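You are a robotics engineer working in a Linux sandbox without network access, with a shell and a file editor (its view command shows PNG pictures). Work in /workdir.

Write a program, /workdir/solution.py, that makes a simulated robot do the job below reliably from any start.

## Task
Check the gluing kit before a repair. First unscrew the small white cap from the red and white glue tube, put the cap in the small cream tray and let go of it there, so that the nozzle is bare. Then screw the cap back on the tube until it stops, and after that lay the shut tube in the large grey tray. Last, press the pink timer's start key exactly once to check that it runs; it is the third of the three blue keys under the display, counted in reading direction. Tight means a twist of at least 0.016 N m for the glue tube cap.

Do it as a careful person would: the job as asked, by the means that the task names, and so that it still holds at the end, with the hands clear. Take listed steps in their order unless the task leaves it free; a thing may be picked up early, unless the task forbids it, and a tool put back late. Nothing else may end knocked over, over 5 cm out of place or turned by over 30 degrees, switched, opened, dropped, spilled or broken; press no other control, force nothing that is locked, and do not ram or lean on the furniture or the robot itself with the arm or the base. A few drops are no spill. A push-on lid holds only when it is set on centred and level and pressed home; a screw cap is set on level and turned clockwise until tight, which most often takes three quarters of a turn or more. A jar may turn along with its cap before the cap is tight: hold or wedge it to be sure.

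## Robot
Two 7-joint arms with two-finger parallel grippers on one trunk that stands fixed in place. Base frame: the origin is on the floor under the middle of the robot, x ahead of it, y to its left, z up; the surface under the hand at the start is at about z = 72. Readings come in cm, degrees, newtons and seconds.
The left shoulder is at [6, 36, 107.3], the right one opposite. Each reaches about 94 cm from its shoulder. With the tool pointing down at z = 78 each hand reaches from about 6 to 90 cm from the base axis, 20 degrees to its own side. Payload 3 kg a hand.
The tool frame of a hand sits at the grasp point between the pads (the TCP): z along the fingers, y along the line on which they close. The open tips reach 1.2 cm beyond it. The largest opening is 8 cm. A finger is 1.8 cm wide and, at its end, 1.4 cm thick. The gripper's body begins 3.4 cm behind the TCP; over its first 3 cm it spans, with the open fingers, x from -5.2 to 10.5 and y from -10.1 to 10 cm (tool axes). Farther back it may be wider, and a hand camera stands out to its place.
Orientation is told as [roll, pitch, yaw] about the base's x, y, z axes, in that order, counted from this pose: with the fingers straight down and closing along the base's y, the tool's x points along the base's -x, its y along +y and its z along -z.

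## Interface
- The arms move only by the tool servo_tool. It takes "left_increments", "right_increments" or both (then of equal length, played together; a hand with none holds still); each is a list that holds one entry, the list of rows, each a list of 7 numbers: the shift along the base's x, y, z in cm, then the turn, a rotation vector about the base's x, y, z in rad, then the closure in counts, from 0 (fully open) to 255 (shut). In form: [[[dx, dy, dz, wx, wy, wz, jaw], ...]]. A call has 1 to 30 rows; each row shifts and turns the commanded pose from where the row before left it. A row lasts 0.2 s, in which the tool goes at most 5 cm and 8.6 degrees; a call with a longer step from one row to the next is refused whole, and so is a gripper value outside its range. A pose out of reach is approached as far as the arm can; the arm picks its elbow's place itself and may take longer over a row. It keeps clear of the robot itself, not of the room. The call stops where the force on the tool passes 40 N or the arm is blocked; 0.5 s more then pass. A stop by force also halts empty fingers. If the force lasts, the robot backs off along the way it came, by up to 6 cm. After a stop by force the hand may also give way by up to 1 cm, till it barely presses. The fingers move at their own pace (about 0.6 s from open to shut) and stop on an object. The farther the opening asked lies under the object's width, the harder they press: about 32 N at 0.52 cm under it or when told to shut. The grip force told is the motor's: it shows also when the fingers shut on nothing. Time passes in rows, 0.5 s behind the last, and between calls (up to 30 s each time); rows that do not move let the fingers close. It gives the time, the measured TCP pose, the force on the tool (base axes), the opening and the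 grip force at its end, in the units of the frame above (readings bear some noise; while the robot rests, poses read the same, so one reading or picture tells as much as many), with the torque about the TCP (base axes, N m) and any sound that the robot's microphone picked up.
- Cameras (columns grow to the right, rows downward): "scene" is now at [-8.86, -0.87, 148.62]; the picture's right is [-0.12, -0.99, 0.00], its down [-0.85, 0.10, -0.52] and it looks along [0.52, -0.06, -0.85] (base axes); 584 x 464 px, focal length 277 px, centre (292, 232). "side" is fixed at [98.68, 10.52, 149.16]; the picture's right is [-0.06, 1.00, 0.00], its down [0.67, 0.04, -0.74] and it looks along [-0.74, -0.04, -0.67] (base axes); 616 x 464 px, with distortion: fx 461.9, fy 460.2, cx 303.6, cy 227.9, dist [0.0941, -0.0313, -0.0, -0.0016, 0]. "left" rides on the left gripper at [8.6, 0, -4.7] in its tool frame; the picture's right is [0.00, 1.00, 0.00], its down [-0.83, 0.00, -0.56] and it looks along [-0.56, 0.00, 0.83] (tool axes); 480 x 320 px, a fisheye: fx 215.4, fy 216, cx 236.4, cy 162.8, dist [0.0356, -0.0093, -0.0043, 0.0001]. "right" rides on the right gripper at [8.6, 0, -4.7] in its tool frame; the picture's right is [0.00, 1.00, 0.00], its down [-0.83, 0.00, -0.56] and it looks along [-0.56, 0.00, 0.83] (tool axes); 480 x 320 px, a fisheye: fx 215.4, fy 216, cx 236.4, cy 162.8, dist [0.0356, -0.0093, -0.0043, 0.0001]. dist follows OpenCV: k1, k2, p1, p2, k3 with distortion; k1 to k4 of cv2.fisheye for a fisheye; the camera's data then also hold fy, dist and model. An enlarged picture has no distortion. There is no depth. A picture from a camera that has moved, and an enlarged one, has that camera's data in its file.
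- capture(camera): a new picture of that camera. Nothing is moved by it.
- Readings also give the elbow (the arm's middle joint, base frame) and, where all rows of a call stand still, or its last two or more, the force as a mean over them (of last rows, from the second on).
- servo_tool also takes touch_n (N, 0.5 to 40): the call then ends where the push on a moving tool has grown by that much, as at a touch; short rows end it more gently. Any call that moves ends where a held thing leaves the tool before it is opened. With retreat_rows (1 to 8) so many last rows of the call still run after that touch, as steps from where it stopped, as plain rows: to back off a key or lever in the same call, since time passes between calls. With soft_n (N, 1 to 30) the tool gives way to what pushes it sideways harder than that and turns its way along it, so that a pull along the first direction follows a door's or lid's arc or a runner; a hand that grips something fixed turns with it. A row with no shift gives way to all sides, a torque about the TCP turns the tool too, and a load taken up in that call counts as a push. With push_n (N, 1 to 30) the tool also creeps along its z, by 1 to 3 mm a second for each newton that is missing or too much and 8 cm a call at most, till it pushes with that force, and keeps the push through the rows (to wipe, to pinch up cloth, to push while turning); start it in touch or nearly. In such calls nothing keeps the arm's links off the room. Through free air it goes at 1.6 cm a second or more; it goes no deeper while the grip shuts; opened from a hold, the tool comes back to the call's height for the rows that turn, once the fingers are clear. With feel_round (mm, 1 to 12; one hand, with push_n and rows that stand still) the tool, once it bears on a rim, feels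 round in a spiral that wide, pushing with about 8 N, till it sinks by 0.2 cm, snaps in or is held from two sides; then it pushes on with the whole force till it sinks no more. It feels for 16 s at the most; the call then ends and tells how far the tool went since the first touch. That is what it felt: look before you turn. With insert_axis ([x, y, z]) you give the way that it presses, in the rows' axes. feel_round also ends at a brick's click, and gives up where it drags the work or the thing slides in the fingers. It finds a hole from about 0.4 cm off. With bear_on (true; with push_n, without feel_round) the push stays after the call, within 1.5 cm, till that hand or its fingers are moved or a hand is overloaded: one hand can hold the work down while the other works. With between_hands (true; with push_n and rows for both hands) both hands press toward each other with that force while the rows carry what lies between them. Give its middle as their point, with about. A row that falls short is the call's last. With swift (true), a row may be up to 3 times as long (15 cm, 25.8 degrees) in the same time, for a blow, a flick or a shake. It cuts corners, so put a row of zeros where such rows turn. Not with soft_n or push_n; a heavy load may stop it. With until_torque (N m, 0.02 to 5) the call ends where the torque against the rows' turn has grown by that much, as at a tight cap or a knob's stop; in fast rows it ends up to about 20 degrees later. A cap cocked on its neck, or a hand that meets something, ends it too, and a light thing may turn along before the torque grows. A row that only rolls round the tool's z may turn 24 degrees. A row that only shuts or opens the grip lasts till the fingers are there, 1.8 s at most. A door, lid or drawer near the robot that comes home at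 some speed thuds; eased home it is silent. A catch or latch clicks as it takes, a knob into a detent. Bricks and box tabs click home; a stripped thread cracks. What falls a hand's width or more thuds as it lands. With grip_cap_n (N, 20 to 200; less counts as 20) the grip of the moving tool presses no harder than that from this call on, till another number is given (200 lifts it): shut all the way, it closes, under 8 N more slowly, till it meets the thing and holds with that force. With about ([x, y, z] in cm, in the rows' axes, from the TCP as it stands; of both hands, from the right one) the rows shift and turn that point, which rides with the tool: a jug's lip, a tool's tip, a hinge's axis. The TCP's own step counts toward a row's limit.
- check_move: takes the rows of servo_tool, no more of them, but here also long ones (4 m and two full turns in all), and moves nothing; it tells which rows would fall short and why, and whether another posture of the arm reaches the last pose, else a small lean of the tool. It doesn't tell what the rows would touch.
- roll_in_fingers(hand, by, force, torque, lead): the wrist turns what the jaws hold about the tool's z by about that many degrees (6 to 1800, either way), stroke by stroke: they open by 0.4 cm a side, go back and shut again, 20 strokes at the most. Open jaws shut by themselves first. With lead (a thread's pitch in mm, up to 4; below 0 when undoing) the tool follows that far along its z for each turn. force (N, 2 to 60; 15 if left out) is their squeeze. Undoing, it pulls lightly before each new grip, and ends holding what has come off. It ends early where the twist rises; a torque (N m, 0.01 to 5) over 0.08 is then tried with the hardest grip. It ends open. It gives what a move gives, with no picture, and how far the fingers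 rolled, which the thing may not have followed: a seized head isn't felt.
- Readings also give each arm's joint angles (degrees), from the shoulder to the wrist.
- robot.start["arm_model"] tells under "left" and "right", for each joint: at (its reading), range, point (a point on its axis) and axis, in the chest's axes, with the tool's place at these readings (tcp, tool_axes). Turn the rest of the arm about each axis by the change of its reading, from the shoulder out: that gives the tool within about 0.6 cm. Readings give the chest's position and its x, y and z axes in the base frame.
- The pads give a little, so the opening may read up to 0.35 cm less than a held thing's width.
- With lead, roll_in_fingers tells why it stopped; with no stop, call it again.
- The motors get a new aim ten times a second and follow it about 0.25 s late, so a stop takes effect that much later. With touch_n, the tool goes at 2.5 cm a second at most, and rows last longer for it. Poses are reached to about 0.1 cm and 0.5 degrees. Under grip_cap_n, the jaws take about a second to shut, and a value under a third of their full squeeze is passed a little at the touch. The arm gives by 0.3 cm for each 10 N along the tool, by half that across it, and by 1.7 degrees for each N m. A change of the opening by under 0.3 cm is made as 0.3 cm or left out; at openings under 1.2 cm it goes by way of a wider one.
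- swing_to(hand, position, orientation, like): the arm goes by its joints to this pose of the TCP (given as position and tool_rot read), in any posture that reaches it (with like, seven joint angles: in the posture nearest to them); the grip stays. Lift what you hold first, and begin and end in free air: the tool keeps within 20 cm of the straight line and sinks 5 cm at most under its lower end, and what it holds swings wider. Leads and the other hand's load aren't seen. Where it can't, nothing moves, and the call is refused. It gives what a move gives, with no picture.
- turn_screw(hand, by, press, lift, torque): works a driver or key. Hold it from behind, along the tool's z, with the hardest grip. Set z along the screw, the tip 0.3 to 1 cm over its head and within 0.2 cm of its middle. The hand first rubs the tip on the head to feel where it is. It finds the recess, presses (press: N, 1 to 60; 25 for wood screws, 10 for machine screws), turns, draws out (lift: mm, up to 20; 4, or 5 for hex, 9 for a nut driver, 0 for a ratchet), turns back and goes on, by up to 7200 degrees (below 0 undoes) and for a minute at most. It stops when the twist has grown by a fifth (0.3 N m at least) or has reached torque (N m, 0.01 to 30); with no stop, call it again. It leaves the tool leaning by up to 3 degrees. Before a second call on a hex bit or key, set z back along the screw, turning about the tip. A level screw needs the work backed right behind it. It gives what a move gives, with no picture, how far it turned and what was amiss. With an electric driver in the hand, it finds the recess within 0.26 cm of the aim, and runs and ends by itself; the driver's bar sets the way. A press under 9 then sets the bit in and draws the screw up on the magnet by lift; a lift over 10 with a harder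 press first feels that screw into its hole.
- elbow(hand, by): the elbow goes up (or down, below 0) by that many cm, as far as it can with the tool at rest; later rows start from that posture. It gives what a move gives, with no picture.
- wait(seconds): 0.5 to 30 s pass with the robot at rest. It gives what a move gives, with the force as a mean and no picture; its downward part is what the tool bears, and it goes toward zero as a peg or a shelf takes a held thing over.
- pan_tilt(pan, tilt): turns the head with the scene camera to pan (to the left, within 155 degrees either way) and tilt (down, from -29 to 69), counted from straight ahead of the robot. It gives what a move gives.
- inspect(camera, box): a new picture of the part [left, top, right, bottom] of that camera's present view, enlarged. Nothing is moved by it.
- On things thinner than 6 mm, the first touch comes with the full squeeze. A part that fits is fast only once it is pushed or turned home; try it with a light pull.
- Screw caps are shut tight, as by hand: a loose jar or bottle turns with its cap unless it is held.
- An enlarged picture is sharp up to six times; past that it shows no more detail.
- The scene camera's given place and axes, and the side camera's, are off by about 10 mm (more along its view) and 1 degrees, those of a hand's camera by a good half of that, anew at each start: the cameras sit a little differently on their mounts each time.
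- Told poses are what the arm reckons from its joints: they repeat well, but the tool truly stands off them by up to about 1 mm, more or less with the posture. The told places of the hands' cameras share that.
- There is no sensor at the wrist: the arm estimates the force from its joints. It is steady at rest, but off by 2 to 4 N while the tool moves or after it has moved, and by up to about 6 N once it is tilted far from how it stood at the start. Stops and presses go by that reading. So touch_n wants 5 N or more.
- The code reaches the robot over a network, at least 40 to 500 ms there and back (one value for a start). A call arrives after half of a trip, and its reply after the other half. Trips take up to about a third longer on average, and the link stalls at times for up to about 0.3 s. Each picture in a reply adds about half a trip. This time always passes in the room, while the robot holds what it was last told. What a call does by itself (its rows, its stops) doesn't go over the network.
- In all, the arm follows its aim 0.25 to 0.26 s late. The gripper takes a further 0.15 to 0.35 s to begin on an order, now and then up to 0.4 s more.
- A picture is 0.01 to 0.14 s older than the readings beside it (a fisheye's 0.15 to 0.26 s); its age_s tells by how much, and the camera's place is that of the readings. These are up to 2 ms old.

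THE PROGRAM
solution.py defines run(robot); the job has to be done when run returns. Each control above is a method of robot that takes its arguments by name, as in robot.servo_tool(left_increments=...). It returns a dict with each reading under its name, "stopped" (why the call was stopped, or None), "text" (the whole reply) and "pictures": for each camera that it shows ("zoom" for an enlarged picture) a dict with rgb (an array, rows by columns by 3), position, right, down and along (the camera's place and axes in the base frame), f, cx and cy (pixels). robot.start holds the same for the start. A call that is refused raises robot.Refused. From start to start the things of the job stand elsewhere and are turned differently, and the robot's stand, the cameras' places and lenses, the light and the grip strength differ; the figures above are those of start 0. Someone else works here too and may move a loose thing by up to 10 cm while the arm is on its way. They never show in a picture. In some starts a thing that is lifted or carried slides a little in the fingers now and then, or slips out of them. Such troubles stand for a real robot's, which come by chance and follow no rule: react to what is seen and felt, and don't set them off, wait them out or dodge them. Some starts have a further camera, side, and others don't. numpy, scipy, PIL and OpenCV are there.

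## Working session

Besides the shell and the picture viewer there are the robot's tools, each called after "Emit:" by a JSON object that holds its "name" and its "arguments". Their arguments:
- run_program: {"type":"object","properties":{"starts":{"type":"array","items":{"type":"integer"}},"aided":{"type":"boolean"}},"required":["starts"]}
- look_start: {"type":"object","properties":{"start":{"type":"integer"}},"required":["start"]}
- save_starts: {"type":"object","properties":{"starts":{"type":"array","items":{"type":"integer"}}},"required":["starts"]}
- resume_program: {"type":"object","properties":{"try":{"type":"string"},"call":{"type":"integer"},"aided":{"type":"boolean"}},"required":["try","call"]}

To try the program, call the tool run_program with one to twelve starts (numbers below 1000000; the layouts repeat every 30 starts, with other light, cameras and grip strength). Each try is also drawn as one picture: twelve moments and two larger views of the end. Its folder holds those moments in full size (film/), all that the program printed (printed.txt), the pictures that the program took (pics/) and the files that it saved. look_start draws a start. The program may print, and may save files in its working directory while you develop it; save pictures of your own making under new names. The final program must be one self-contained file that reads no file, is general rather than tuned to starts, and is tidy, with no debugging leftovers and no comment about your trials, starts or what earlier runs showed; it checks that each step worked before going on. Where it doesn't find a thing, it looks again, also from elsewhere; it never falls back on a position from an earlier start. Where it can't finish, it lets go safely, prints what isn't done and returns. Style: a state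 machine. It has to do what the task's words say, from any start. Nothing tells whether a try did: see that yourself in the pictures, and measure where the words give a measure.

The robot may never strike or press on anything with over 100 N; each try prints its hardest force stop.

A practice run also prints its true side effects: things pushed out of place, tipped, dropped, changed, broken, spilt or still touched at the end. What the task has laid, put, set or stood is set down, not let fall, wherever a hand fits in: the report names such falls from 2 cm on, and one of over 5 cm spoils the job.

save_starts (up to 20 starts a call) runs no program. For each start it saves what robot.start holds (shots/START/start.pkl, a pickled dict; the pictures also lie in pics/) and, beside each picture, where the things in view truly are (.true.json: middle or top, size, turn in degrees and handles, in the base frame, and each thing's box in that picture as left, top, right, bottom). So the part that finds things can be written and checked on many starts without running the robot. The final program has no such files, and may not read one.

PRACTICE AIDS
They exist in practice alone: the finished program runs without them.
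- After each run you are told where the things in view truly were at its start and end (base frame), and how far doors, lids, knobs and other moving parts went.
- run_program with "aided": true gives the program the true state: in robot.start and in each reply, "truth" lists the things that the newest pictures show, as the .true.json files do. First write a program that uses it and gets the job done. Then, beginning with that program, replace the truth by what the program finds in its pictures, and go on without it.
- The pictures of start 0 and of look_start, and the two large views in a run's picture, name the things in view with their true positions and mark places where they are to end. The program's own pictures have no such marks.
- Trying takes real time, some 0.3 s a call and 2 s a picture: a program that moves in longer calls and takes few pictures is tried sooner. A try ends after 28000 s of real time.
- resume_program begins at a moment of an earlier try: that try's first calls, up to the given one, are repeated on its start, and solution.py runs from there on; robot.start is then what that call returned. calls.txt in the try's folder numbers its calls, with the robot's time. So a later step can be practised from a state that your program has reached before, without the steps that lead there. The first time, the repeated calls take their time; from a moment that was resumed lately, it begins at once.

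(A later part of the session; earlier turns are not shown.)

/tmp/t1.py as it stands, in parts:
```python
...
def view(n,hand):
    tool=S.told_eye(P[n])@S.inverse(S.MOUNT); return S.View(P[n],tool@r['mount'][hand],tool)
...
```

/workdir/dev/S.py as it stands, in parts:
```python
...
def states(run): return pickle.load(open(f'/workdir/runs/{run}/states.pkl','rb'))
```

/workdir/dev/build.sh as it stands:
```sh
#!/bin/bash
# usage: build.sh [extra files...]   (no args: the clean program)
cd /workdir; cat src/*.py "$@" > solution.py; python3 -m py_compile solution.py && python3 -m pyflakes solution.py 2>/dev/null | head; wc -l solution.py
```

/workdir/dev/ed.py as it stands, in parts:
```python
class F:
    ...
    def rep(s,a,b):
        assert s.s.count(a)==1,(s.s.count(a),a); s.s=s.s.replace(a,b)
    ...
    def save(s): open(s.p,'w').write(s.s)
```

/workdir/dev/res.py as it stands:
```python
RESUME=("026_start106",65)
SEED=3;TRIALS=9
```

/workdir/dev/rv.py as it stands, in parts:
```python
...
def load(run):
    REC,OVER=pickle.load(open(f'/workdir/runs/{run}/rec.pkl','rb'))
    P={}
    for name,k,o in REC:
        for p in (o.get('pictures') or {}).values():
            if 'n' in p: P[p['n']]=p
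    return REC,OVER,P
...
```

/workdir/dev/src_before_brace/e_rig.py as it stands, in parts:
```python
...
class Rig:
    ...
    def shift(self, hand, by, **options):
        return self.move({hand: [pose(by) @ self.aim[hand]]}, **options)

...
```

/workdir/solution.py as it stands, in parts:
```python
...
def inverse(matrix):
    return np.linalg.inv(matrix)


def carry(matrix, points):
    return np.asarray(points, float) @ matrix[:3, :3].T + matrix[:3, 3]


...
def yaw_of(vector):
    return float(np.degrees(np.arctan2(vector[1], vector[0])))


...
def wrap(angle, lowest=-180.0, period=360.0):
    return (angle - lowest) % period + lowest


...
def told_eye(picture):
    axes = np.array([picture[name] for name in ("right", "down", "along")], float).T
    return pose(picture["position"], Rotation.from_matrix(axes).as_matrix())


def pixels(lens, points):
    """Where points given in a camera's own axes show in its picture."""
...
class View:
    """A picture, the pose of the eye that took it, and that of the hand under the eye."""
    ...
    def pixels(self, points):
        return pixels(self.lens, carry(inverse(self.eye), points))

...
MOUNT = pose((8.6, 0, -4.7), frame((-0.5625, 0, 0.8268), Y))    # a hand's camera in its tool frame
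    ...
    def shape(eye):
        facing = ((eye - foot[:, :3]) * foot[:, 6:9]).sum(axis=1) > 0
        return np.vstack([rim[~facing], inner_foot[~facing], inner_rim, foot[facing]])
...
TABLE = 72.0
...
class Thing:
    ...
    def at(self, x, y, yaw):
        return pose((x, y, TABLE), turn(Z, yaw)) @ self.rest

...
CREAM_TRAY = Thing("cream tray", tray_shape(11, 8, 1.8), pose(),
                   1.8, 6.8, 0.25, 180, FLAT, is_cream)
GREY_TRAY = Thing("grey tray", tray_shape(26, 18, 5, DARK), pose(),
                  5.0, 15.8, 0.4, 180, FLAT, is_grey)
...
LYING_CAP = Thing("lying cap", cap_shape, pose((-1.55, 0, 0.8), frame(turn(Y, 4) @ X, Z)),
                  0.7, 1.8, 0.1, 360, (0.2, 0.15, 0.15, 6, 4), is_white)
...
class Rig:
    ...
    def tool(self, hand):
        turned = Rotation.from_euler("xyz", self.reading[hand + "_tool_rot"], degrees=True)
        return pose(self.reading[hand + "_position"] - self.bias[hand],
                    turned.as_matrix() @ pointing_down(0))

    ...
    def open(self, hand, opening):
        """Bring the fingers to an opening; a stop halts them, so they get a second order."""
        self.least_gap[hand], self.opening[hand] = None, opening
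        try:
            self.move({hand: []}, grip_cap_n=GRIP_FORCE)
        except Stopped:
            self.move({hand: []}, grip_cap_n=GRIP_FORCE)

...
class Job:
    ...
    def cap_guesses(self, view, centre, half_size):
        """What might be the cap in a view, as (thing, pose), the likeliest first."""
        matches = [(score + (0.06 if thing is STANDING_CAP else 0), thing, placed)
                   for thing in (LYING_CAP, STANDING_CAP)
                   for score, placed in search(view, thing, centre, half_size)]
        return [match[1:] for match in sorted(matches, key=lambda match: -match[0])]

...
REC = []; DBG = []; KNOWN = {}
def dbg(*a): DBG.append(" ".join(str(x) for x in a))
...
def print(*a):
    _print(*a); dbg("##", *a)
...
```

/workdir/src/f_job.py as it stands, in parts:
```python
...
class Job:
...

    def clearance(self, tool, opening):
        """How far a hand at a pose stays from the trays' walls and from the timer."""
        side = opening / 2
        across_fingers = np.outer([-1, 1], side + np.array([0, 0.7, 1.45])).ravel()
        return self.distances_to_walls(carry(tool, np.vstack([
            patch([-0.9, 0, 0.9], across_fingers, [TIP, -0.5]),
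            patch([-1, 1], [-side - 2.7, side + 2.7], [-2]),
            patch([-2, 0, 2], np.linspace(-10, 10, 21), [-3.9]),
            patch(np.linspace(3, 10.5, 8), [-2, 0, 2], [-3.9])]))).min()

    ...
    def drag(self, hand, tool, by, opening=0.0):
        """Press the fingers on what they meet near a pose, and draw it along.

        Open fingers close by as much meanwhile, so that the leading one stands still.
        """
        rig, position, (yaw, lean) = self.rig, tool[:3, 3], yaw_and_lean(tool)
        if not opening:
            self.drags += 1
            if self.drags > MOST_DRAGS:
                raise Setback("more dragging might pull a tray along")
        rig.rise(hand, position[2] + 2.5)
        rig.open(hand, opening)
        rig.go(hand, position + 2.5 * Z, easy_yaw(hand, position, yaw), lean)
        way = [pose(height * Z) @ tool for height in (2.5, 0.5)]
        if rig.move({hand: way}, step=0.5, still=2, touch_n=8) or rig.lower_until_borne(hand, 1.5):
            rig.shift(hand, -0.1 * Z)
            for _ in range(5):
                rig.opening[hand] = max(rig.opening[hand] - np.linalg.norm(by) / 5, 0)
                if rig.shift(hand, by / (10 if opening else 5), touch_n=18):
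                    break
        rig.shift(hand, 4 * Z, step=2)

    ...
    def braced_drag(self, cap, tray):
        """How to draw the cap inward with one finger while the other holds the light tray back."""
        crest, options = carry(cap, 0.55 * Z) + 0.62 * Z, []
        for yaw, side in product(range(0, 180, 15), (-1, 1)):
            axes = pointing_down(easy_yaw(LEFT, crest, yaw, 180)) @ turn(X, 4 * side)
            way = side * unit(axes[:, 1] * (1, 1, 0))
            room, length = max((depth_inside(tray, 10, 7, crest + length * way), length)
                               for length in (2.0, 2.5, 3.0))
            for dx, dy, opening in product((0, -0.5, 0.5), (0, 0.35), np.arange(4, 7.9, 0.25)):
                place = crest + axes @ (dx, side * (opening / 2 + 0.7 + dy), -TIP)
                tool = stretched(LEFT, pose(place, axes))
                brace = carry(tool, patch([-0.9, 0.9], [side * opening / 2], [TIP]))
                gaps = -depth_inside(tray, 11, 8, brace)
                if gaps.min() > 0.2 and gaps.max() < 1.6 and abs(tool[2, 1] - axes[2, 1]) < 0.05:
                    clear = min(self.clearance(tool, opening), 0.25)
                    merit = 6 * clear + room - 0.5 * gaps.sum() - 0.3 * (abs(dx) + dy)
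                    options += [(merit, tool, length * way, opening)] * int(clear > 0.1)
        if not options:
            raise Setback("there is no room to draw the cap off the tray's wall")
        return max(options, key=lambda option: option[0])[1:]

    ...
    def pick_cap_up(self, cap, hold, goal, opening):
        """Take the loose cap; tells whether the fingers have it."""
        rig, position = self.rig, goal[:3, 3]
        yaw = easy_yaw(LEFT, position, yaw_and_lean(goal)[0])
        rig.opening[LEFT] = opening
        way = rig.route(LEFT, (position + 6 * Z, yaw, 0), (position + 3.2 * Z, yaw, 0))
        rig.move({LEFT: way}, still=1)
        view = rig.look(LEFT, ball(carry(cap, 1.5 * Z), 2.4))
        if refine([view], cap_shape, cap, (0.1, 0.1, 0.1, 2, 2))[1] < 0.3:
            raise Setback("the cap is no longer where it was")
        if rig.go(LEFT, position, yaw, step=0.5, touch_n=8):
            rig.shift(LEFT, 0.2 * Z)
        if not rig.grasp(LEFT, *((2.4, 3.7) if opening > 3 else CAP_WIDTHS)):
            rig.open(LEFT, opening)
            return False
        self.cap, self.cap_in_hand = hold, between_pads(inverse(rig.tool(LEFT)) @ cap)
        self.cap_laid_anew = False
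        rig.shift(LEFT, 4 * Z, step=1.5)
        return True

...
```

```bash
cd /workdir; d=runs/042_start106; n=$(grep -n "## 3 ->" $d/dbg.txt | cut -d: -f1); sed -n "$n,\$p" $d/dbg.txt | sed 's/| R.*Mz [-0-9.]*//; s/{.stops so far.*//; s/tube \[[^]]*\] t[0-9]* y[-0-9.]*//; s/(the readings are.*//' | cut -c1-190 | head -48; python3 dev/rv.py 042_start106 pic 57 58 59 60 61 62
```

```text
## 3 -> CROSSWISE visits 5 122 s
280 332.4 go<_exp L L [54.92  3.22 78.95] y12 j67 g 1.25 F [-0.8 -2.  -0.2]   
281 334.5 go<_exp L L [55.    3.3  75.22] y12 j70 g 1.25 F [ 0.1 -1.  -0.5]   
282 335.6 open<_exp L L [54.99  3.31 75.21] y12 j70 g 1.77 F [ 0.1 -0.9 -0.5]   
283 336.5 shift<_exp L L [54.91  3.27 79.14] y12 j67 g 1.77 F [-0.6  0.   0.6]   
284 pic 56 left _truth<_exp   cap [55.4, 3.2, 72.8] t97 y114.0
##   placed tray [52.5, -0.1] -172 cap [-3.3 -2.9] axis 16 tilt 97
285 338.0 shift<rise L L [55.02  3.26 89.96] y12 j60 g 2.56 F [ 1.7 -0.9 -0.4]   
286 339.1 go<find_cap L L [57.03  3.34 92.98] y2 j49 g 2.56 F [ 0.8 -1.3  0.7]   
287 pic 57 left look<find_cap   cap [55.4, 3.2, 72.8] t97 y114.0
288 340.8 go<find_cap L L [55.15  3.33 83.98] y10 j62 g 2.56 F [-0.5 -0.1  0.9]   
289 341.8 go<view_cap L L [55.16  3.33 80.45] y10 j63 g 2.56 F [-0.1  0.6  0. ]   
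290 pic 58 left look<view_cap   cap [55.4, 3.2, 72.8] t97 y114.0
291 343.3 spin<view_cap L L [55.17  3.28 80.5 ] y-50 j11 g 2.56 F [-0.1 -0.7 -0.1]   
292 pic 59 left look<view_cap   cap [55.4, 3.2, 72.8] t97 y114.0
   fit 140 refine<fitted pics [58, 59] v [ 0.2   0.07  0.16 -0.04 -3.95] sh [0.84 0.53]
293 pic 60 left look<look_for   cap [55.4, 3.2, 72.8] t97 y114.0
   fit 141 refine<settle pics [60] v [-0.03 -0.23  0.22 -0.52  0.18 -0.51] sh [0.72]
294 345.8 pick_cap_up<fetch_cap L L [55.71  3.01 76.57] y-77 j-12 g 4.16 F [ 0.8 -0.1  0.1]   
295 pic 61 left look<pick_cap_up   cap [55.4, 3.2, 72.8] t97 y114.0
   fit 142 refine<pick_cap_up pics [61] v [-0.1  -0.08  0.08 -0.58  0.62] sh [0.37]
296 348.0 go<pick_cap_up L L [55.72  3.   73.49] y-77 j-11 g 4.16 F [ 0.  -0.1  1.9]   
297 353.6 open<grasp L L [55.69  3.05 73.47] y-77 j-11 g 3.5 F [ 0.2 -0.2  2.9]   
298 354.7 shift<pick_cap_up L L [55.72  3.04 77.36] y-77 j-13 g 3.5 F [-0.3 -0.3 -0.6]   
299 355.9 shift<rise L L [55.67  3.06 83.  ] y-77 j-16 g 3.5 F [ 0.  -0.8  0.2]   
300 357.1 go<approach L L [52.08 -0.77 83.04] y-82 j-14 g 3.5 F [-0.5  0.6 -0.2]   
301 pic 62 left look<look_for   cap [51.9, -0.5, 82.5] t92 y102.0
   fit 143 refine<settle pics [62] v [ 0.14 -0.03 -0.   -0.06 -0.03 -1.25] sh [0.07]
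   fit 144 refine<settle pics [62] v [ 0.05  0.23  0.   -0.05  0.06 -0.07] sh [0.07]
   fit 145 refine<settle pics [62] v [-0.02 -0.34  0.07 -0.21 -0.14 -1.62] sh [0.07]
302 pic 63 left look<approach   cap [51.9, -0.5, 82.5] t92 y102.0
   fit 146 refine<settle pics [63] v [-0.01 -0.01 -0.04 -0.38  0.   -0.98] sh [0.17]
   fit 147 refine<settle pics [63] v [-0.17  0.08  0.05 -0.09  0.05 -3.19] sh [0.33]
   fit 148 refine<settle pics [63] v [-0.29  0.13  0.03  0.08  0.21  0.41] sh [0.17]
303 359.9 shift<rise L L [52.16 -0.71 95.97] y-82 j-23 g 3.48 F [ 0.3 -0.4 -0.7]   
304 pic 64 scene look<find_on_table   cap [51.9, -0.5, 95.4] t92 y101.0
   fit 149 refine<settle pics [64] v [ 0.21 -0.05  0.05 -0.2  -0.41  0.88] sh [0.4]
305 362.7 go<approach L L [ 66.   -18.44  82.95] y-81 j-26 g 3.48 F [ 0.   0.3 -1.4]   
306 pic 65 left look<look_for   cap [65.8, -18.3, 82.4] t89 y97.0
   fit 150 refine<settle pics [65] v [ 0.05  0.33  0.06 -0.22  0.07 -0.3 ] sh [0.19]
   fit 151 refine<settle pics [65] v [ 0.01  0.08 -0.01 -0.37 -0.02 -0.42] sh [0.22]
   fit 152 refine<settle pics [65] v [ 0.25  0.26 -0.09  0.93  0.41 -0.02] sh [0.26]
307 pic 66 left look<approach   cap [65.8, -18.3, 82.4] t89 y97.0
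   fit 153 refine<settle pics [66] v [-0.18 -0.03  0.05 -0.25 -0.02  0.06] sh [0.33]
   fit 154 refine<settle pics [66] v [-0.19  0.23  0.02 -0.37  0.03  0.25] sh [0.33]
   fit 155 refine<settle pics [66] v [-0.16  0.02  0.01 -0.12  0.09  0.2 ] sh [0.22]
308 365.8 shift<rise L L [ 66.03 -18.44  95.97] y-81 j-28 g 3.48 F [ 0.1 -1.4 -0.5]   
309 pic 67 scene look<find_on_table   cap [65.8, -18.3, 95.4] t88 y95.0
```

View /workdir/v/r.png

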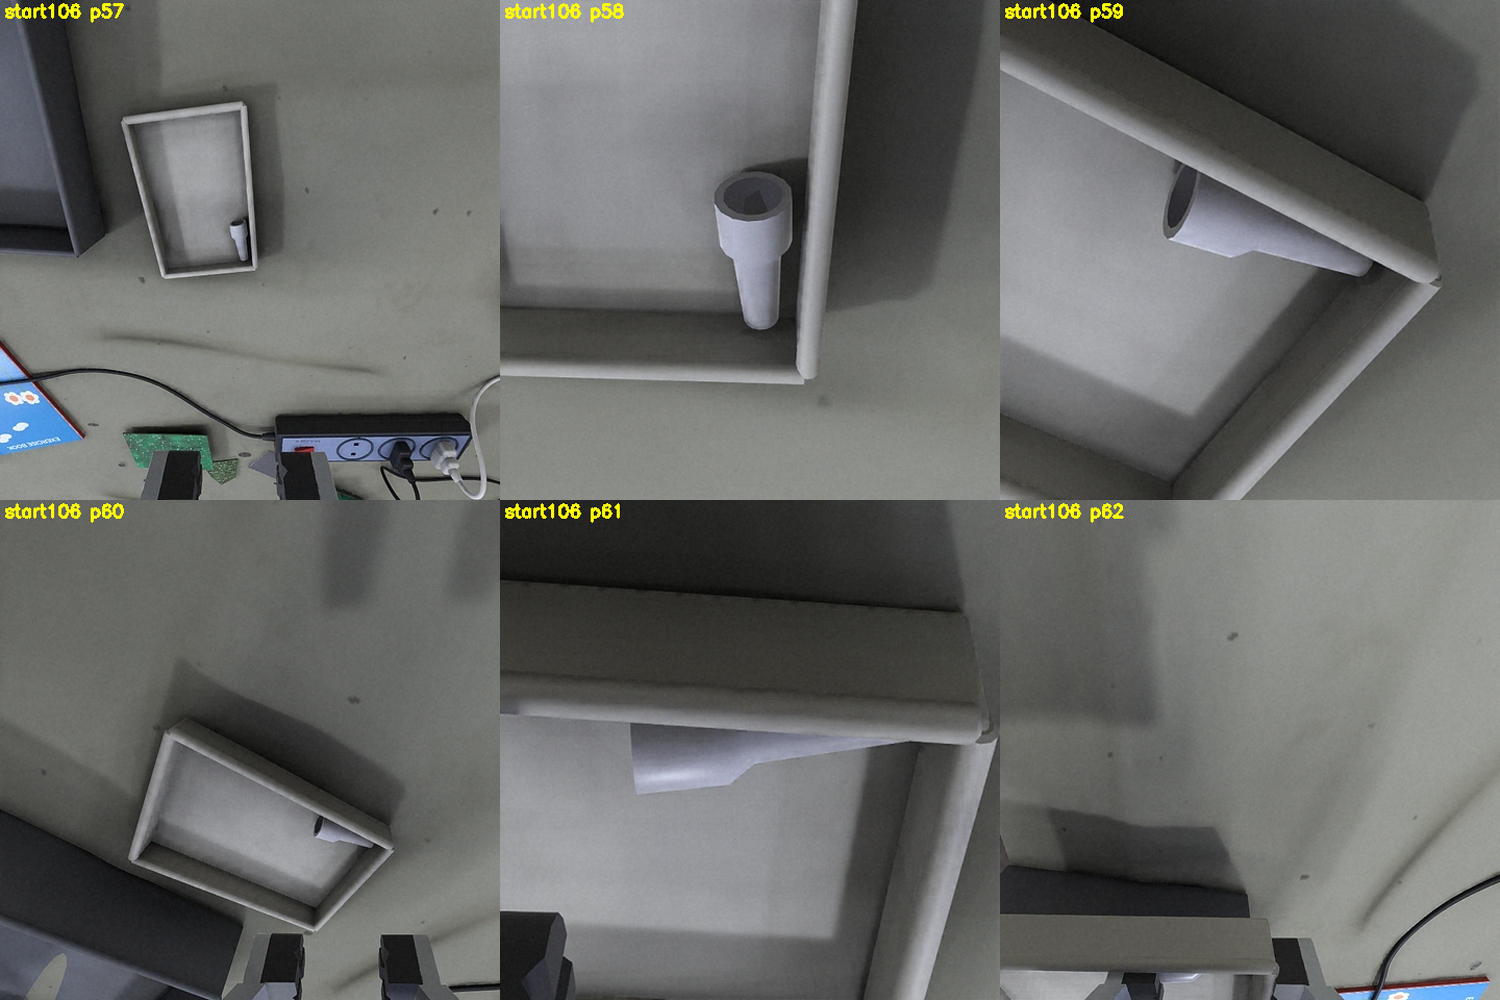

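```bash
cd /workdir; python3 - <<'E'
import sys; sys.path.insert(0,'dev')
from ed import F
f=F('src/f_job.py')
f.rep('''    def clearance(self, tool, opening):
        """How far a hand at a pose stays from the trays' walls and from the timer."""
        side = opening / 2
        across_fingers = np.outer([-1, 1], side + np.array([0, 0.7, 1.45])).ravel()
''','''    def clearance(self, tool, opening, astride=False):
        """How far a hand at a pose stays from the trays' walls and from the timer.

        A wall between the fingers counts as touched, unless they are to stand astride it.
        """
        side = opening / 2
        across_fingers = np.outer([-1, 1], np.linspace(side * astride, side + 1.45, 9)).ravel()
''')
f.rep("clear = min(self.clearance(tool, opening), 0.25)","clear = min(self.clearance(tool, opening, astride=True), 0.25)")
f.rep("(2.4, 3.7) if opening > 3","(2.4, 3.3) if opening > 3")
f.rep('''            rig.shift(hand, -0.1 * Z)
            for _ in range(5):''','''            if not opening:
                rig.shift(hand, -0.1 * Z)
            for _ in range(5):''')
f.save()
E
grep -h "open<grasp" runs/0{39,40,41}*/dbg.txt | grep -o "g [0-9.]* F" | awk '$2>2.45' | sort | uniq -c | sort -k3 | head -20
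dev/build.sh; python3 dev/t_brace.py 0 120 0 & python3 dev/t_brace.py 1 120 1; wait; dev/build.sh dev/hooks.py dev/res.py dev/exp_wall.py
```

```text
      3 g 3.15 F
      2 g 3.17 F
      1 g 3.19 F
      1 g 3.21 F
1861 solution.py
[((0, 'AWKWARD'), 11), ((0, 'CROSSWISE'), 38), ((1, 'AWKWARD'), 6), ((1, 'CROSSWISE'), 48), ((2, 'AWKWARD'), 4), ((2, 'CROSSWISE'), 9), ((3, 'CROSSWISE'), 4)] 92 34.483689308166504
many 271 [0.05 0.05] [([0.2, -2.0], 6.25), ([-0.5, -3.0], 4.75), ([-1.4, 2.1], 7.25), ([-3.0, -0.3], 7.75)]
[('many', 1), ((0, 'CROSSWISE'), 36), ((1, 'CROSSWISE'), 59), ((2, 'CROSSWISE'), 15), ((3, 'CROSSWISE'), 9)] 120 35.10564637184143
1974 solution.py
```

Emit:
{"name": "resume_program", "arguments": {"try": "026_start106", "call": 65, "aided": true}}

```text
start 106: the program ran to its end; ended at 427 s after 301 calls; force stops 1, the hardest at 40 N; side effects: glue tube is still touched; picture: runs/043_start106/film.png
truly, at the start (base frame, cm): glue tube middle [43.0, 9.9, 72.8], turned -90.0 degrees; glue tube cap middle [36.8, 9.8, 73.3], turned -90.0 degrees; screw tray top [51.3, -0.1, 72.2], turned -165.0 degrees; scrap tray top [46.3, -20.9, 72.2], turned 89.0 degrees; timer start key middle [55.4, 30.0, 74.3], slid to -0.0 (shut 0.0, open 0.2); timer minute key middle [55.4, 34.0, 74.3], slid to -0.0 (shut 0.0, open 0.2); timer second key middle [55.4, 32.0, 74.3], slid to -0.0 (shut 0.0, open 0.2); pink kitchen timer middle [58.0, 32.0, 74.3], turned -90.0 degrees; test lamp cord middle [73.2, 36.9, 74.7]; scrap tray middle [46.3, -20.9, 74.5], turned 89.0 degrees; screw tray middle [51.3, -0.1, 72.9], turned -165.0 degrees; test lamp plug middle [78.4, 28.0, 76.5], turned -86.0 degrees; soldering iron plug middle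 [78.8, 23.0, 76.5], turned -86.0 degrees; power strip middle [79.1, 19.2, 73.6], turned -86.0 degrees; test lamp holder middle [77.0, 55.0, 75.1], turned -90.0 degrees; power strip switch middle [79.6, 11.8, 75.4], turned to -0.0 degrees (shut 0.0, open 24.0)
truly, at the end (base frame, cm): glue tube middle [47.5, -51.3, 86.7], turned 165.0 degrees; glue tube cap middle [46.5, -1.1, 72.8], turned -148.0 degrees; screw tray top [49.6, 0.6, 72.2], turned -160.0 degrees; scrap tray top [46.3, -20.9, 72.2], turned 89.0 degrees; screw tray middle [49.6, 0.6, 72.9], turned -160.0 degrees; scrap tray middle [46.3, -20.9, 74.5], turned 89.0 degrees; blue mains tester middle [66.5, -42.6, 72.7], turned -87.0 degrees; timer second key middle [55.4, 32.0, 74.3], slid to -0.0 (shut 0.0, open 0.2); pink kitchen timer middle [58.0, 32.0, 74.3], turned -90.0 degrees; power strip switch middle [79.6, 11.8, 75.4], turned to -0.0 degrees (shut 0.0, open 24.0); timer minute key middle [55.4, 34.0, 74.3], slid to -0.0 (shut 0.0, open 0.2); yellow notebook cover middle [78.9, -38.2, 72.8], turned to -0.0 degrees (shut 0.0, open 180.0); yellow notebook middle [78.9, -38.3, 72.5], turned -80.0 degrees; red-ringed circuit board middle [83.5, -5.1, 72.7], turned -84.0 degrees; power strip middle [79.1, 19.2, 73.6], turned -86.0 degrees; blue notebook cover middle [75.5, -26.4, 72.5], turned to -0.0 degrees (shut 0.0, open 180.0)
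truly, parts that move: timer start key slides from 0 (shut) to 2 (open) mm: -0 at the start, -0 to -0 on the way, -0 at the end; timer minute key slides from 0 (shut) to 2 (open) mm: -0 at the start, -0 to -0 on the way, -0 at the end; timer second key slides from 0 (shut) to 2 (open) mm: -0 at the start, -0 to -0 on the way, -0 at the end; power strip switch turns from 0 (shut) to 24 (open) degrees: -0 at the start, -0 to -0 on the way, -0 at the end; blue notebook cover turns from 0 (shut) to 180 (open) degrees: -0 at the start, -0 to -0 on the way, -0 at the end; yellow notebook cover turns from 0 (shut) to 180 (open) degrees: -0 at the start, -0 to -0 on the way, -0 at the end
0 -> UPRIGHT visits 1 6 s
  placed tray [51.3, -0.1] -165 cap [1.9 0.9] axis -180 tilt 97
     the fingers could not get round the cap  tray [51.0, -0.2] -165 cap [ 2.  -0.3] axis 161 tilt 97
1 -> CROSSWISE visits 2 41 s
  placed tray [51.0, -0.5] -165 cap [-4.3  1.1] axis -101 tilt 97
     the fingers could not get round the cap  tray [50.3, -0.4] -163 cap [-3.4  1.2] axis 89 tilt 97
     the move was stopped: stopped in row 1 ( tray [50.2, -0.4] -162 cap [-3.2  1.6] axis 79 tilt 93
     the fingers could not get round the cap  tray [49.1, -0.1] -157 cap [-2.9  1.4] axis 80 tilt 97
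2 -> CROSSWISE visits 4 91 s
  placed tray [49.1, -0.1] -157 cap [4.  1.2] axis 93 tilt 97
     the cap is not to be seen tray [49.1, -0.1] -157 cap [4.  1.2] axis 93 tilt 97
     the fingers could not get round the cap  tray [49.6, 0.6] -160 cap [3.5 0.5] axis 102 tilt 97
3 -> LOOSE visits 6 179 s
```

```bash
cd /workdir; d=runs/043_start106; f() { sed 's/| R.*Mz [-0-9.]*//; s/{.stops so far.*//; s/tube \[[^]]*\] t[0-9]* y[-0-9.]*//; s/(the readings are.*//' | cut -c1-150; }; n=$(grep -n "## 0 ->" $d/dbg.txt | cut -d: -f1); sed -n "$n,\$p" $d/dbg.txt | f | sed -n 7,26p; echo ....; n=$(grep -n "## 2 ->" $d/dbg.txt | cut -d: -f1); sed -n "$n,\$p" $d/dbg.txt | f | grep -v "^[0-9]* [0-9.]* \(spin\|go<view\)" | awk '/refine<fitted/{split($0,a,"sh"); s=s a[2]; next} {if(s){print "    fits" s; s=""} print}' | head -48
```

```text
76 pic 1 left _truth<_exp   cap [49.7, -1.5, 72.8] t97 y-75.0
##   placed tray [51.3, -0.1] -165 cap [1.9 0.9] axis -180 tilt 97
77 103.6 go<make_room R L [51.36  0.29 79.99] y-164 j-103 g 2.64 F [0.  0.1 1.4]   
78 105.0 shift<rise L L [51.35  0.35 90.08] y-164 j-110 g 2.64 F [ 0.  -1.8 -0.2]   
79 109.4 go<find_cap L L [53.38  0.32 93.04] y-24 j19 g 2.64 F [-0.6  0.   0.3]   
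80 pic 2 left look<find_cap   cap [49.7, -1.5, 72.8] t97 y-75.0
81 111.5 go<find_cap L L [48.61 -4.28 83.95] y10 j61 g 2.64 F [-0.1 -0.2  0.7]   
82 112.4 go<view_cap L L [48.69 -4.3  80.57] y10 j62 g 2.64 F [ 0.9 -0.7 -0.2]   
83 pic 3 left look<view_cap   cap [49.7, -1.5, 72.8] t97 y-75.0
84 114.0 spin<view_cap L L [48.63 -4.34 80.55] y-50 j10 g 2.64 F [-0.2  0.1 -1.1]   
85 pic 4 left look<view_cap   cap [49.7, -1.5, 72.8] t97 y-75.0
   fit 1 refine<fitted pics [3, 4] v [-0.06  0.09  0.29 -4.74  6.52] sh [0.2  0.22]
   fit 2 refine<fitted pics [3, 4] v [ 0.06 -0.06  0.   -1.4   0.4 ] sh [0.19 0.13]
   fit 3 refine<fitted pics [3, 4] v [0.01 0.1  0.05 2.71 1.81] sh [0.18 0.1 ]
   fit 4 refine<fitted pics [3, 4] v [-0.02 -0.14  0.03  0.41 -0.15] sh [0.29 0.05]
   fit 5 refine<fitted pics [3, 4] v [-0.07 -0.24 -0.23  7.11  4.64] sh [0.14 0.23]
   fit 6 refine<fitted pics [3, 4] v [-0.03 -0.01 -0.09  1.26  2.24] sh [0.13 0.13]
   fit 7 refine<fitted pics [3, 4] v [ 0.08  0.02 -0.12  7.42  1.75] sh [0.04 0.14]
   fit 8 refine<fitted pics [3, 4] v [ 0.04 -0.01 -0.2   0.83 -2.92] sh [0.27 0.63]
   fit 9 refine<fitted pics [3, 4] v [-0.06 -0.06 -0.04  7.27  0.52] sh [0.19 0.23]
....
## 2 -> CROSSWISE visits 4 91 s
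198 243.3 go<_exp L L [46.12 -3.04 79.03] y-72 j-0 g 1.27 F [-0.3 -0.4 -0.1]   
199 245.4 go<_exp L L [46.1  -3.05 75.12] y-72 j2 g 1.27 F [0.8 0.3 0.6]   
200 246.6 open<_exp L L [46.09 -3.05 75.13] y-72 j2 g 1.79 F [0.8 0.3 0.6]   
201 247.4 shift<_exp L L [46.13 -3.13 79.1 ] y-72 j0 g 1.79 F [-1.1 -0.2 -0.2]   
202 pic 34 left _truth<_exp   cap [45.9, -2.8, 72.8] t97 y-154.0
##   placed tray [49.1, -0.1] -157 cap [4.  1.2] axis 93 tilt 97
203 248.3 go<make_room R L [46.16 -3.07 79.15] y-72 j0 g 1.79 F [-1.1 -0.5  0.4]   
204 249.7 shift<rise L L [46.12 -3.11 90.05] y-72 j-9 g 2.58 F [-0.9 -0.7  0.3]   
205 252.5 go<find_cap L L [48.2  -3.08 93.01] y6 j58 g 2.58 F [-0.8 -0.3  0.4]   
206 pic 35 left look<find_cap   cap [45.9, -2.8, 72.8] t97 y-154.0
207 254.1 go<find_cap L L [55.3  -8.42 83.97] y10 j67 g 2.58 F [ 0.1 -1.2  0.3]   
209 pic 36 left look<view_cap   cap [45.9, -2.8, 72.8] t97 y-154.0
211 pic 37 left look<view_cap   cap [45.9, -2.8, 72.8] t97 y-154.0
    fits [0.2  0.19] [0.25 0.04] [0.26 0.06] [0.25 0.04] [0.04 0.25] [0.08 0.13] [0.03 0.17] [0.23 0.05] [0.15 0.08] [0.02 0.22] [0.04 0.11]
212 259.5 go<find_cap L L [55.59  0.29 84.01] y10 j62 g 2.58 F [-0.8 -1.5 -0.6]   
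214 pic 38 left look<view_cap   cap [45.9, -2.8, 72.8] t97 y-154.0
216 pic 39 left look<view_cap   cap [45.9, -2.8, 72.8] t97 y-154.0
    fits [0.09 0.03] [0.32 0.18] [0.18 0.29] [0.07 0.08] [0.21 0.42] [0.01 0.11] [0.04 0.19] [0.45 0.05] [0.15 0.4 ] [0.13 0.06] [0.12 0.34] [0.07 0.28]
217 264.9 go<find_cap L L [47.46 -4.29 84.03] y10 j71 g 2.58 F [-0.5 -0.6  0.3]   
219 pic 40 left look<view_cap   cap [45.9, -2.8, 72.8] t97 y-154.0
221 pic 41 left look<view_cap   cap [45.9, -2.8, 72.8] t97 y-154.0
    fits [0.2  0.22] [0.19 0.12] [0.15 0.01] [0.14 0.02] [0.09 0.15] [0.36 0.23] [0.19 0.27] [0.15 0.21] [0.05 0.15] [0.23 0.27] [0.15 0.25]
222 270.1 go<find_cap L L [53.95  5.32 83.99] y10 j60 g 2.58 F [ 0.1 -0.7 -0.4]   
224 pic 42 left look<view_cap   cap [45.9, -2.8, 72.8] t97 y-154.0
226 pic 43 left look<view_cap   cap [45.9, -2.8, 72.8] t97 y-154.0
    fits [0.11 0.09] [0.1  0.06] [0.1 0.2] [0.28 0.19] [0.16 0.14] [0.01 0.22] [0.11 0.37] [0.21 0.08] [0.03 0.03] [0.28 0.15] [0.41 0.24] [0.05 0.41]
227 274.1 go<make_room R L [53.93  5.27 80.45] y-50 j10 g 2.58 F [-0.6 -2.   1.3]   
228 276.2 go<find_cap L L [ 57.91 -10.87  83.97] y10 j67 g 2.58 F [0.1 0.  0.1]   
230 pic 44 left look<view_cap   cap [45.9, -2.8, 72.8] t97 y-154.0
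232 pic 45 left look<view_cap   cap [45.9, -2.8, 72.8] t97 y-154.0
    fits [0.15 0.03] [0.1  0.01] [0.09 0.32] [0.09 0.  ] [0.05 0.21] [0.15 0.17] [0.03 0.1 ] [0.13 0.01] [0.13 0.41] [0.09 0.01] [0.05 0.1 ] [0.05 0.09]
233 281.5 go<find_cap L L [ 37.8  -10.37  84.05] y11 j85 g 2.58 F [-0.1 -0.1 -0.2]   
235 pic 46 left look<view_cap   cap [45.9, -2.8, 72.8] t97 y-154.0
237 pic 47 left look<view_cap   cap [45.9, -2.8, 72.8] t97 y-154.0
    fits [0.12 0.11] [0.19 0.04] [0.22 0.06] [0.2  0.02] [0.05 0.07] [0.02 0.2 ] [0.04 0.13] [0.21 0.11] [0.05 0.07] [0.02 0.29] [0.03 0.15]
238 286.0 shift<rise L L [ 37.75 -10.35  89.93] y-50 j26 g 2.58 F [ 1.1 -1.   0.9]   
239 288.4 go<find_cap L L [46.17 16.92 93.  ] y12 j32 g 2.58 F [-0.2 -1.2  0.2]   
240 pic 48 left look<find_cap   cap [45.9, -2.8, 72.8] t97 y-154.0
241 290.4 go<find_cap L L [56.33 30.84 84.07] y10 j32 g 2.58 F [ 0.  -1.9 -0.9]   
243 pic 49 left look<view_cap   cap [45.9, -2.8, 72.8] t97 y-154.0
245 pic 50 left look<view_cap   cap [45.9, -2.8, 72.8] t97 y-154.0
    fits [0.13 0.27] [0.24 0.09] [0.39 0.08] [0.22 0.06] [0.07 0.3 ] [0.1  0.24] [0.01 0.17] [0.18 0.  ] [0.29 0.  ] [0.07 0.13] [0.01 0.13]
246 295.6 go<find_cap L L [49.96  4.81 83.97] y10 j65 g 2.58 F [-0.9 -0.8  1.7]   
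248 pic 51 left look<view_cap   cap [45.9, -2.8, 72.8] t97 y-154.0
250 pic 52 left look<view_cap   cap [45.9, -2.8, 72.8] t97 y-154.0
    fits [0.21 0.18] [0.28 0.13] [0.12 0.06] [0.16 0.06] [0.19 0.24] [0.06 0.14] [0.07 0.08] [0.35 0.16] [0.08 0.3 ] [0.19 0.09]
251 301.1 go<find_cap L L [49.1  30.1  83.98] y10 j32 g 2.58 F [-0.6 -1.1  0.1]   
```

```bash
cd /workdir; d=runs/043_start106; f() { sed 's/| R.*Mz [-0-9.]*//; s/{.stops so far.*//; s/tube \[[^]]*\] t[0-9]* y[-0-9.]*//; s/(the readings are.*//' | cut -c1-150; }; n=$(grep -n "## 0 ->" $d/dbg.txt | cut -d: -f1); sed -n "$n,\$p" $d/dbg.txt | f | sed -n 27,42p; python3 dev/rv.py 043_start106 pic 2 3 4 35 40 41
```

```text
   fit 10 refine<fitted pics [3, 4] v [ 0.21 -0.28 -0.07  7.94  1.98] sh [0.19 0.15]
   fit 11 refine<fitted pics [3, 4] v [-0.08 -0.07 -0.    4.06 -1.07] sh [0.12 0.19]
   fit 12 refine<fitted pics [3, 4] v [-0.05  0.25  0.   -5.51  1.22] sh [0.18 0.16]
86 115.7 go<view_cap L L [49.61 -1.39 80.47] y-50 j7 g 2.64 F [-0.5 -0.1  0.1]   
87 pic 5 left look<view_cap   cap [49.7, -1.5, 72.8] t97 y-75.0
88 117.2 spin<view_cap L L [49.65 -1.48 80.51] y-110 j-46 g 2.64 F [-0.5  0.1  0.5]   
89 pic 6 left look<view_cap   cap [49.7, -1.5, 72.8] t97 y-75.0
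   fit 13 refine<fitted pics [5, 6] v [ 0.09  0.01 -0.09  1.98 -6.61] sh [0.56 0.64]
90 pic 7 left look<look_for   cap [49.7, -1.5, 72.8] t97 y-75.0
   fit 14 refine<settle pics [7] v [-0.13 -0.29  0.15 -1.37 -0.3  -1.9 ] sh [0.71]
91 119.1 open<drag L L [49.6  -1.37 80.51] y-110 j-46 g 4.73 F [-0.3  0.2  0.5]   
92 121.0 go<drag L L [49.86  1.98 76.79] y-165 j-94 g 4.73 F [-0.4 -0.8  0.7]   
93 123.0 drag<drag_cap_clear L L [49.89  2.01 74.72] y-165 j-93 g 4.73 F [-0.6 -1.2 -1.1]   
94 124.2 shift<lower_until_borne L L [49.89  2.   74.64] y-165 j-92 g 4.73 F [-0.6 -1.2 -1. ]   
95 125.3 shift<lower_until_borne L L [49.91  1.95 74.48] y-165 j-92 g 4.73 F [-0.5 -1.  -0.1]   
96 126.5 shift<lower_until_borne L L [49.92  1.9  74.46] y-165 j-92 g 4.73 F [-1.2 -1.   2.9]   
```

View /workdir/v/r.png

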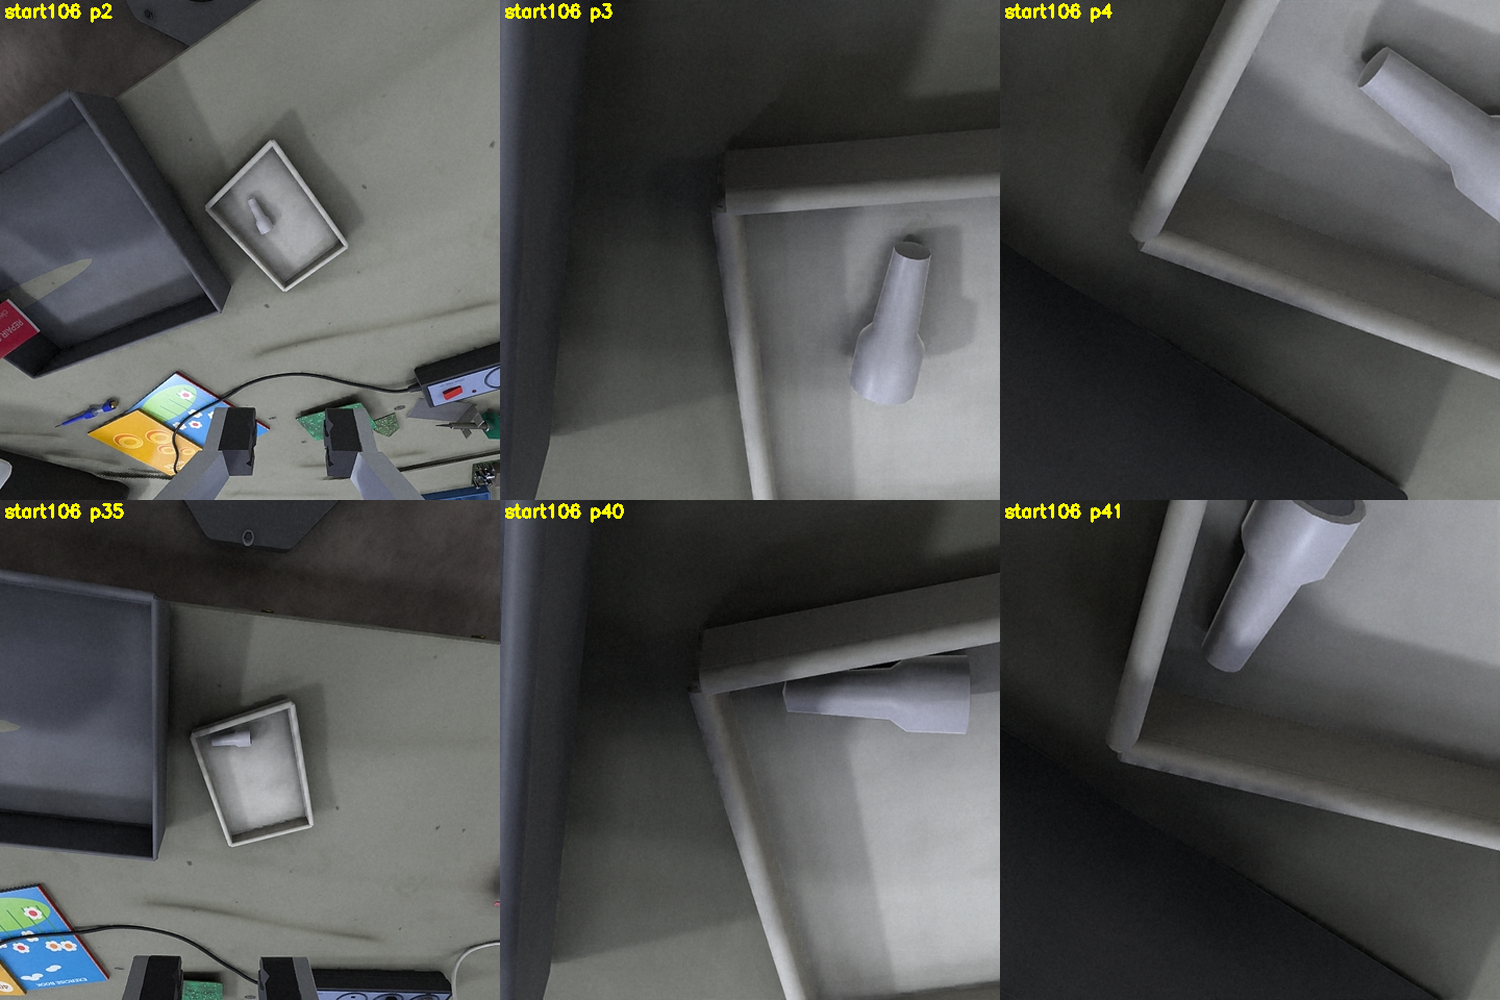

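```bash
cd /workdir; sed -n 1,75p src/b_fit.py; cat > dev/capset.py <<'E'
# collects views of a lying/standing loose cap with truth
import sys,pickle,glob,re; sys.path.insert(0,'/workdir')
from solution import *
out=[]
for d in sorted(glob.glob('/workdir/runs/0[234]*')):
    try: REC,_=pickle.load(open(d+'/rec.pkl','rb'))
    except Exception: continue
    who={}
    for l in open(d+'/dbg.txt'):
        w=l.split()
        if len(w)>4 and w[1]=='pic': who[int(w[2])]=w[4]
    try: S=pickle.load(open(d+'/states.pkl','rb'))
    except Exception: continue
    if not S: S=pickle.load(open('/workdir/runs/026_start106/states.pkl','rb'))
    mount=S[max(S)][1]['mount']['left']; seen=set()
    for name,k,o in REC[1:]:
        if name!='inspect' or k['camera']!='left' or not o.get('truth'): continue
        p=o['pictures']['zoom']; w=who.get(p.get('n'),'')
        if w not in('look<find_cap','look<view_cap'): continue
        t={x['name']:x for x in o['truth'] if 'centre' in x}
        c=t.get('glue tube cap')
        if not c or c['centre'][2]>75 or c['centre'][2]<70 or 'screw tray' not in t: continue
        out.append(dict(run=d[14:17],n=p['n'],who=w[5:],pic=p,mount=mount,cap=c,tray=t['screw tray'],grey=t.get('scrap tray')))
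    del REC
print(Counter((o['run'],o['who']) for o in out)); pickle.dump(out,open('/workdir/dev/capset.pkl','wb'))
E
dev/build.sh; python3 dev/capset.py; ls -la dev/capset.pkl
```

```text
# ------------------------------------------------------------------ pictures

ANY_EDGE, DARK, RED, BLUE = (0, 0, 0), (-1, 0, 0), (0, 1, 0), (0, -1, 0)


def tints(rgb):
    """Brightness, redness and blueness, as logarithms so that shade matters little."""
    red, green, blue = np.moveaxis(np.log(rgb.astype(np.float32) + 25), -1, 0)
    return np.dstack([(red + green + blue) / 3, red - green, blue - green])


def gradients(image, blur):
    smooth = cv2.GaussianBlur(image, (0, 0), blur)
    return [cv2.Sobel(smooth, cv2.CV_32F, dx, 1 - dx, scale=1 / 8) for dx in (1, 0)]


def told_eye(picture):
    axes = np.array([picture[name] for name in ("right", "down", "along")], float).T
    return pose(picture["position"], Rotation.from_matrix(axes).as_matrix())


def pixels(lens, points):
    """Where points given in a camera's own axes show in its picture."""
    x, y, z = np.asarray(points, float).T
    radius = np.hypot(x, y) + 1e-9
    if lens.get("model") == "fisheye":
        angle = np.arctan2(radius, z)
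        scale = angle * np.polyval([*lens["dist"][::-1], 1], angle ** 2) / radius
    else:
        scale = 1 / np.maximum(z, 1e-3)
    return np.c_[lens["cx"] + lens["f"] * x * scale,
                 lens["cy"] + lens.get("fy", lens["f"]) * y * scale]


class View:
    """A picture, the pose of the eye that took it, and that of the hand under the eye."""

    def __init__(self, picture, eye, tool=None):
        self.lens, self.eye, self.tool = picture, eye, tool
        self.rgb = np.asarray(picture["rgb"])
        self.gradients = gradients(tints(self.rgb), 1.5)
        grain = np.median(np.linalg.norm(self.gradients[0], axis=2))
        self.faint = max(0.012, 2.5 * float(grain))

    def pixels(self, points):
        return pixels(self.lens, carry(inverse(self.eye), points))

    def edges(self, spots, normals, colours, reach, keep=6):
        """Offsets and weights of the clearest edges along the normal of each spot."""
        steps = np.arange(-reach - 1, reach + 2)
        grid = (spots[:, None] + steps[:, None] * normals[:, None]).astype(np.float32)
        gx, gy = (cv2.remap(g, grid, None, cv2.INTER_LINEAR) for g in self.gradients)
        nx, ny = normals.T[:, :, None, None]
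        coloured = colours.any(axis=1)[:, None]

        def size(gradient):
            signed = -(gradient * colours[:, None]).sum(axis=2)
            return np.where(coloured, signed, np.linalg.norm(gradient, axis=2))

        across, along = size(gx * nx + gy * ny), abs(size(gy * nx - gx * ny))
        before, here, after = across[:, :-2], across[:, 1:-1], across[:, 2:]
        strength = np.maximum(here - 1.5 * along[:, 1:-1], 0) * (here > before) * (here >= after)
        bend = np.minimum(before + after - 2 * here, -1e-9)
        offsets = steps[1:-1] + (before - after) / (2 * bend)
        best = np.argsort(-strength, axis=1)[:, :keep]
        strength = np.take_along_axis(strength, best, 1)
        faint = np.where(coloured, 2.0, 1.0) * self.faint
        return (np.take_along_axis(offsets, best, 1).clip(-reach - 1, reach + 1),
                strength ** 2 / (strength ** 2 + faint ** 2))


# -------------------------------------------------------------------- shapes
# A shape is a function of the eye's place in the shape's own frame.  It gives rows of
# twelve numbers: a point on an edge, the edge's tangent, the way out, the colour inside.
1861 solution.py
Counter({('040', 'view_cap'): 70, ('043', 'view_cap'): 64, ('038', 'view_cap'): 62, ('042', 'view_cap'): 30, ('041', 'view_cap'): 28, ('023', 'view_cap'): 24, ('022', 'view_cap'): 22, ('039', 'view_cap'): 20, ('024', 'view_cap'): 14, ('038', 'find_cap'): 12, ('040', 'find_cap'): 11, ('043', 'find_cap'): 11, ('042', 'find_cap'): 6, ('039', 'find_cap'): 5, ('023', 'find_cap'): 4, ('041', 'find_cap'): 4, ('022', 'find_cap'): 2, ('024', 'find_cap'): 2, ('026', 'view_cap'): 2, ('034', 'view_cap'): 2})
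-rw-r--r-- 1 agent agent 273374678 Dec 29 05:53 dev/capset.pkl
```

```bash
cd /workdir; cat > dev/t_rank.py <<'E'
import sys,pickle; sys.path.insert(0,'/workdir')
from solution import *
D=pickle.load(open('/workdir/dev/capset.pkl','rb')); kind=sys.argv[1]; res=[]; rng=np.random.default_rng(0)
for o in D:
    if o['who']!=kind: continue
    p=o['pic']; tool=told_eye(p)@inverse(MOUNT); view=View(p,tool@o['mount'],tool); c=np.array(o['cap']['centre'])
    uv=view.pixels([c])[0]; H,W=view.rgb.shape[:2]
    if not (0.12*W<uv[0]<0.88*W and 0.12*H<uv[1]<0.88*H): continue
    centre=np.r_[tool[:2,3]-((2,0) if kind=='find_cap' else (0,0)),TABLE]; half=14 if kind=='find_cap' else 3.5
    if abs(c-centre)[:2].max()>half-0.5: continue
    if kind=='view_cap' and rng.random()>0.45: continue
    job=Job.__new__(Job); t=o['tray']; job.where={CREAM_TRAY.name:CREAM_TRAY.at(*(t['centre'][:2]+rng.normal(0,0.12,2)),t['yaw']+rng.normal(0,0.7))}
    if o['grey']: t=o['grey']; job.where[GREY_TRAY.name]=GREY_TRAY.at(*(t['centre'][:2]+rng.normal(0,0.25,2)),t['yaw']+rng.normal(0,0.7))
    g=job.cap_guesses(view,centre,half); rank=99; lying=o['cap']['tilt']>45
    for i,(thing,placed) in enumerate(g):
        near=np.linalg.norm(carry(placed,1.3*Z)[:2]-c[:2])<(1.3 if kind=='find_cap' else 0.8)
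        if near and (kind=='find_cap' or ((thing is LYING_CAP)==lying and (not lying or abs(wrap(yaw_of(placed[:3,2])-o['cap']['yaw']-90,-90,180))<20))): rank=i; break
    res.append(rank)
    if rank>2: print(f"{o['run']}/{o['n']}:{rank}",end=' ')
r=np.array(res); print('\n',kind,len(r),'rank0',(r==0).sum(),'<3',(r<3).sum(),'<6',(r<6).sum(),'none',(r==99).sum())
E
time (python3 dev/t_rank.py find_cap > /tmp/a & python3 dev/t_rank.py view_cap > /tmp/b; wait); cat /tmp/a /tmp/b
```

```text
022/14:17 038/22:99 038/32:99 038/42:99 038/50:99 038/60:3 040/25:9 042/41:10 043/2:15 043/35:8 
 find_cap 51 rank0 29 <3 41 <6 42 none 4
022/17:6 023/15:99 034/16:4 038/51:99 039/1:4 039/5:14 039/8:8 040/1:7 040/28:99 040/52:99 040/68:99 040/89:99 040/91:99 040/96:99 040/97:99 041/15:6 041/34:99 041/36:99 042/4:3 042/20:99 042/51:5 043/5:99 043/40:99 043/88:5 
 view_cap 109 rank0 56 <3 85 <6 90 none 14
real	0m18.590s
user	0m29.712s
sys	0m0.752s
```

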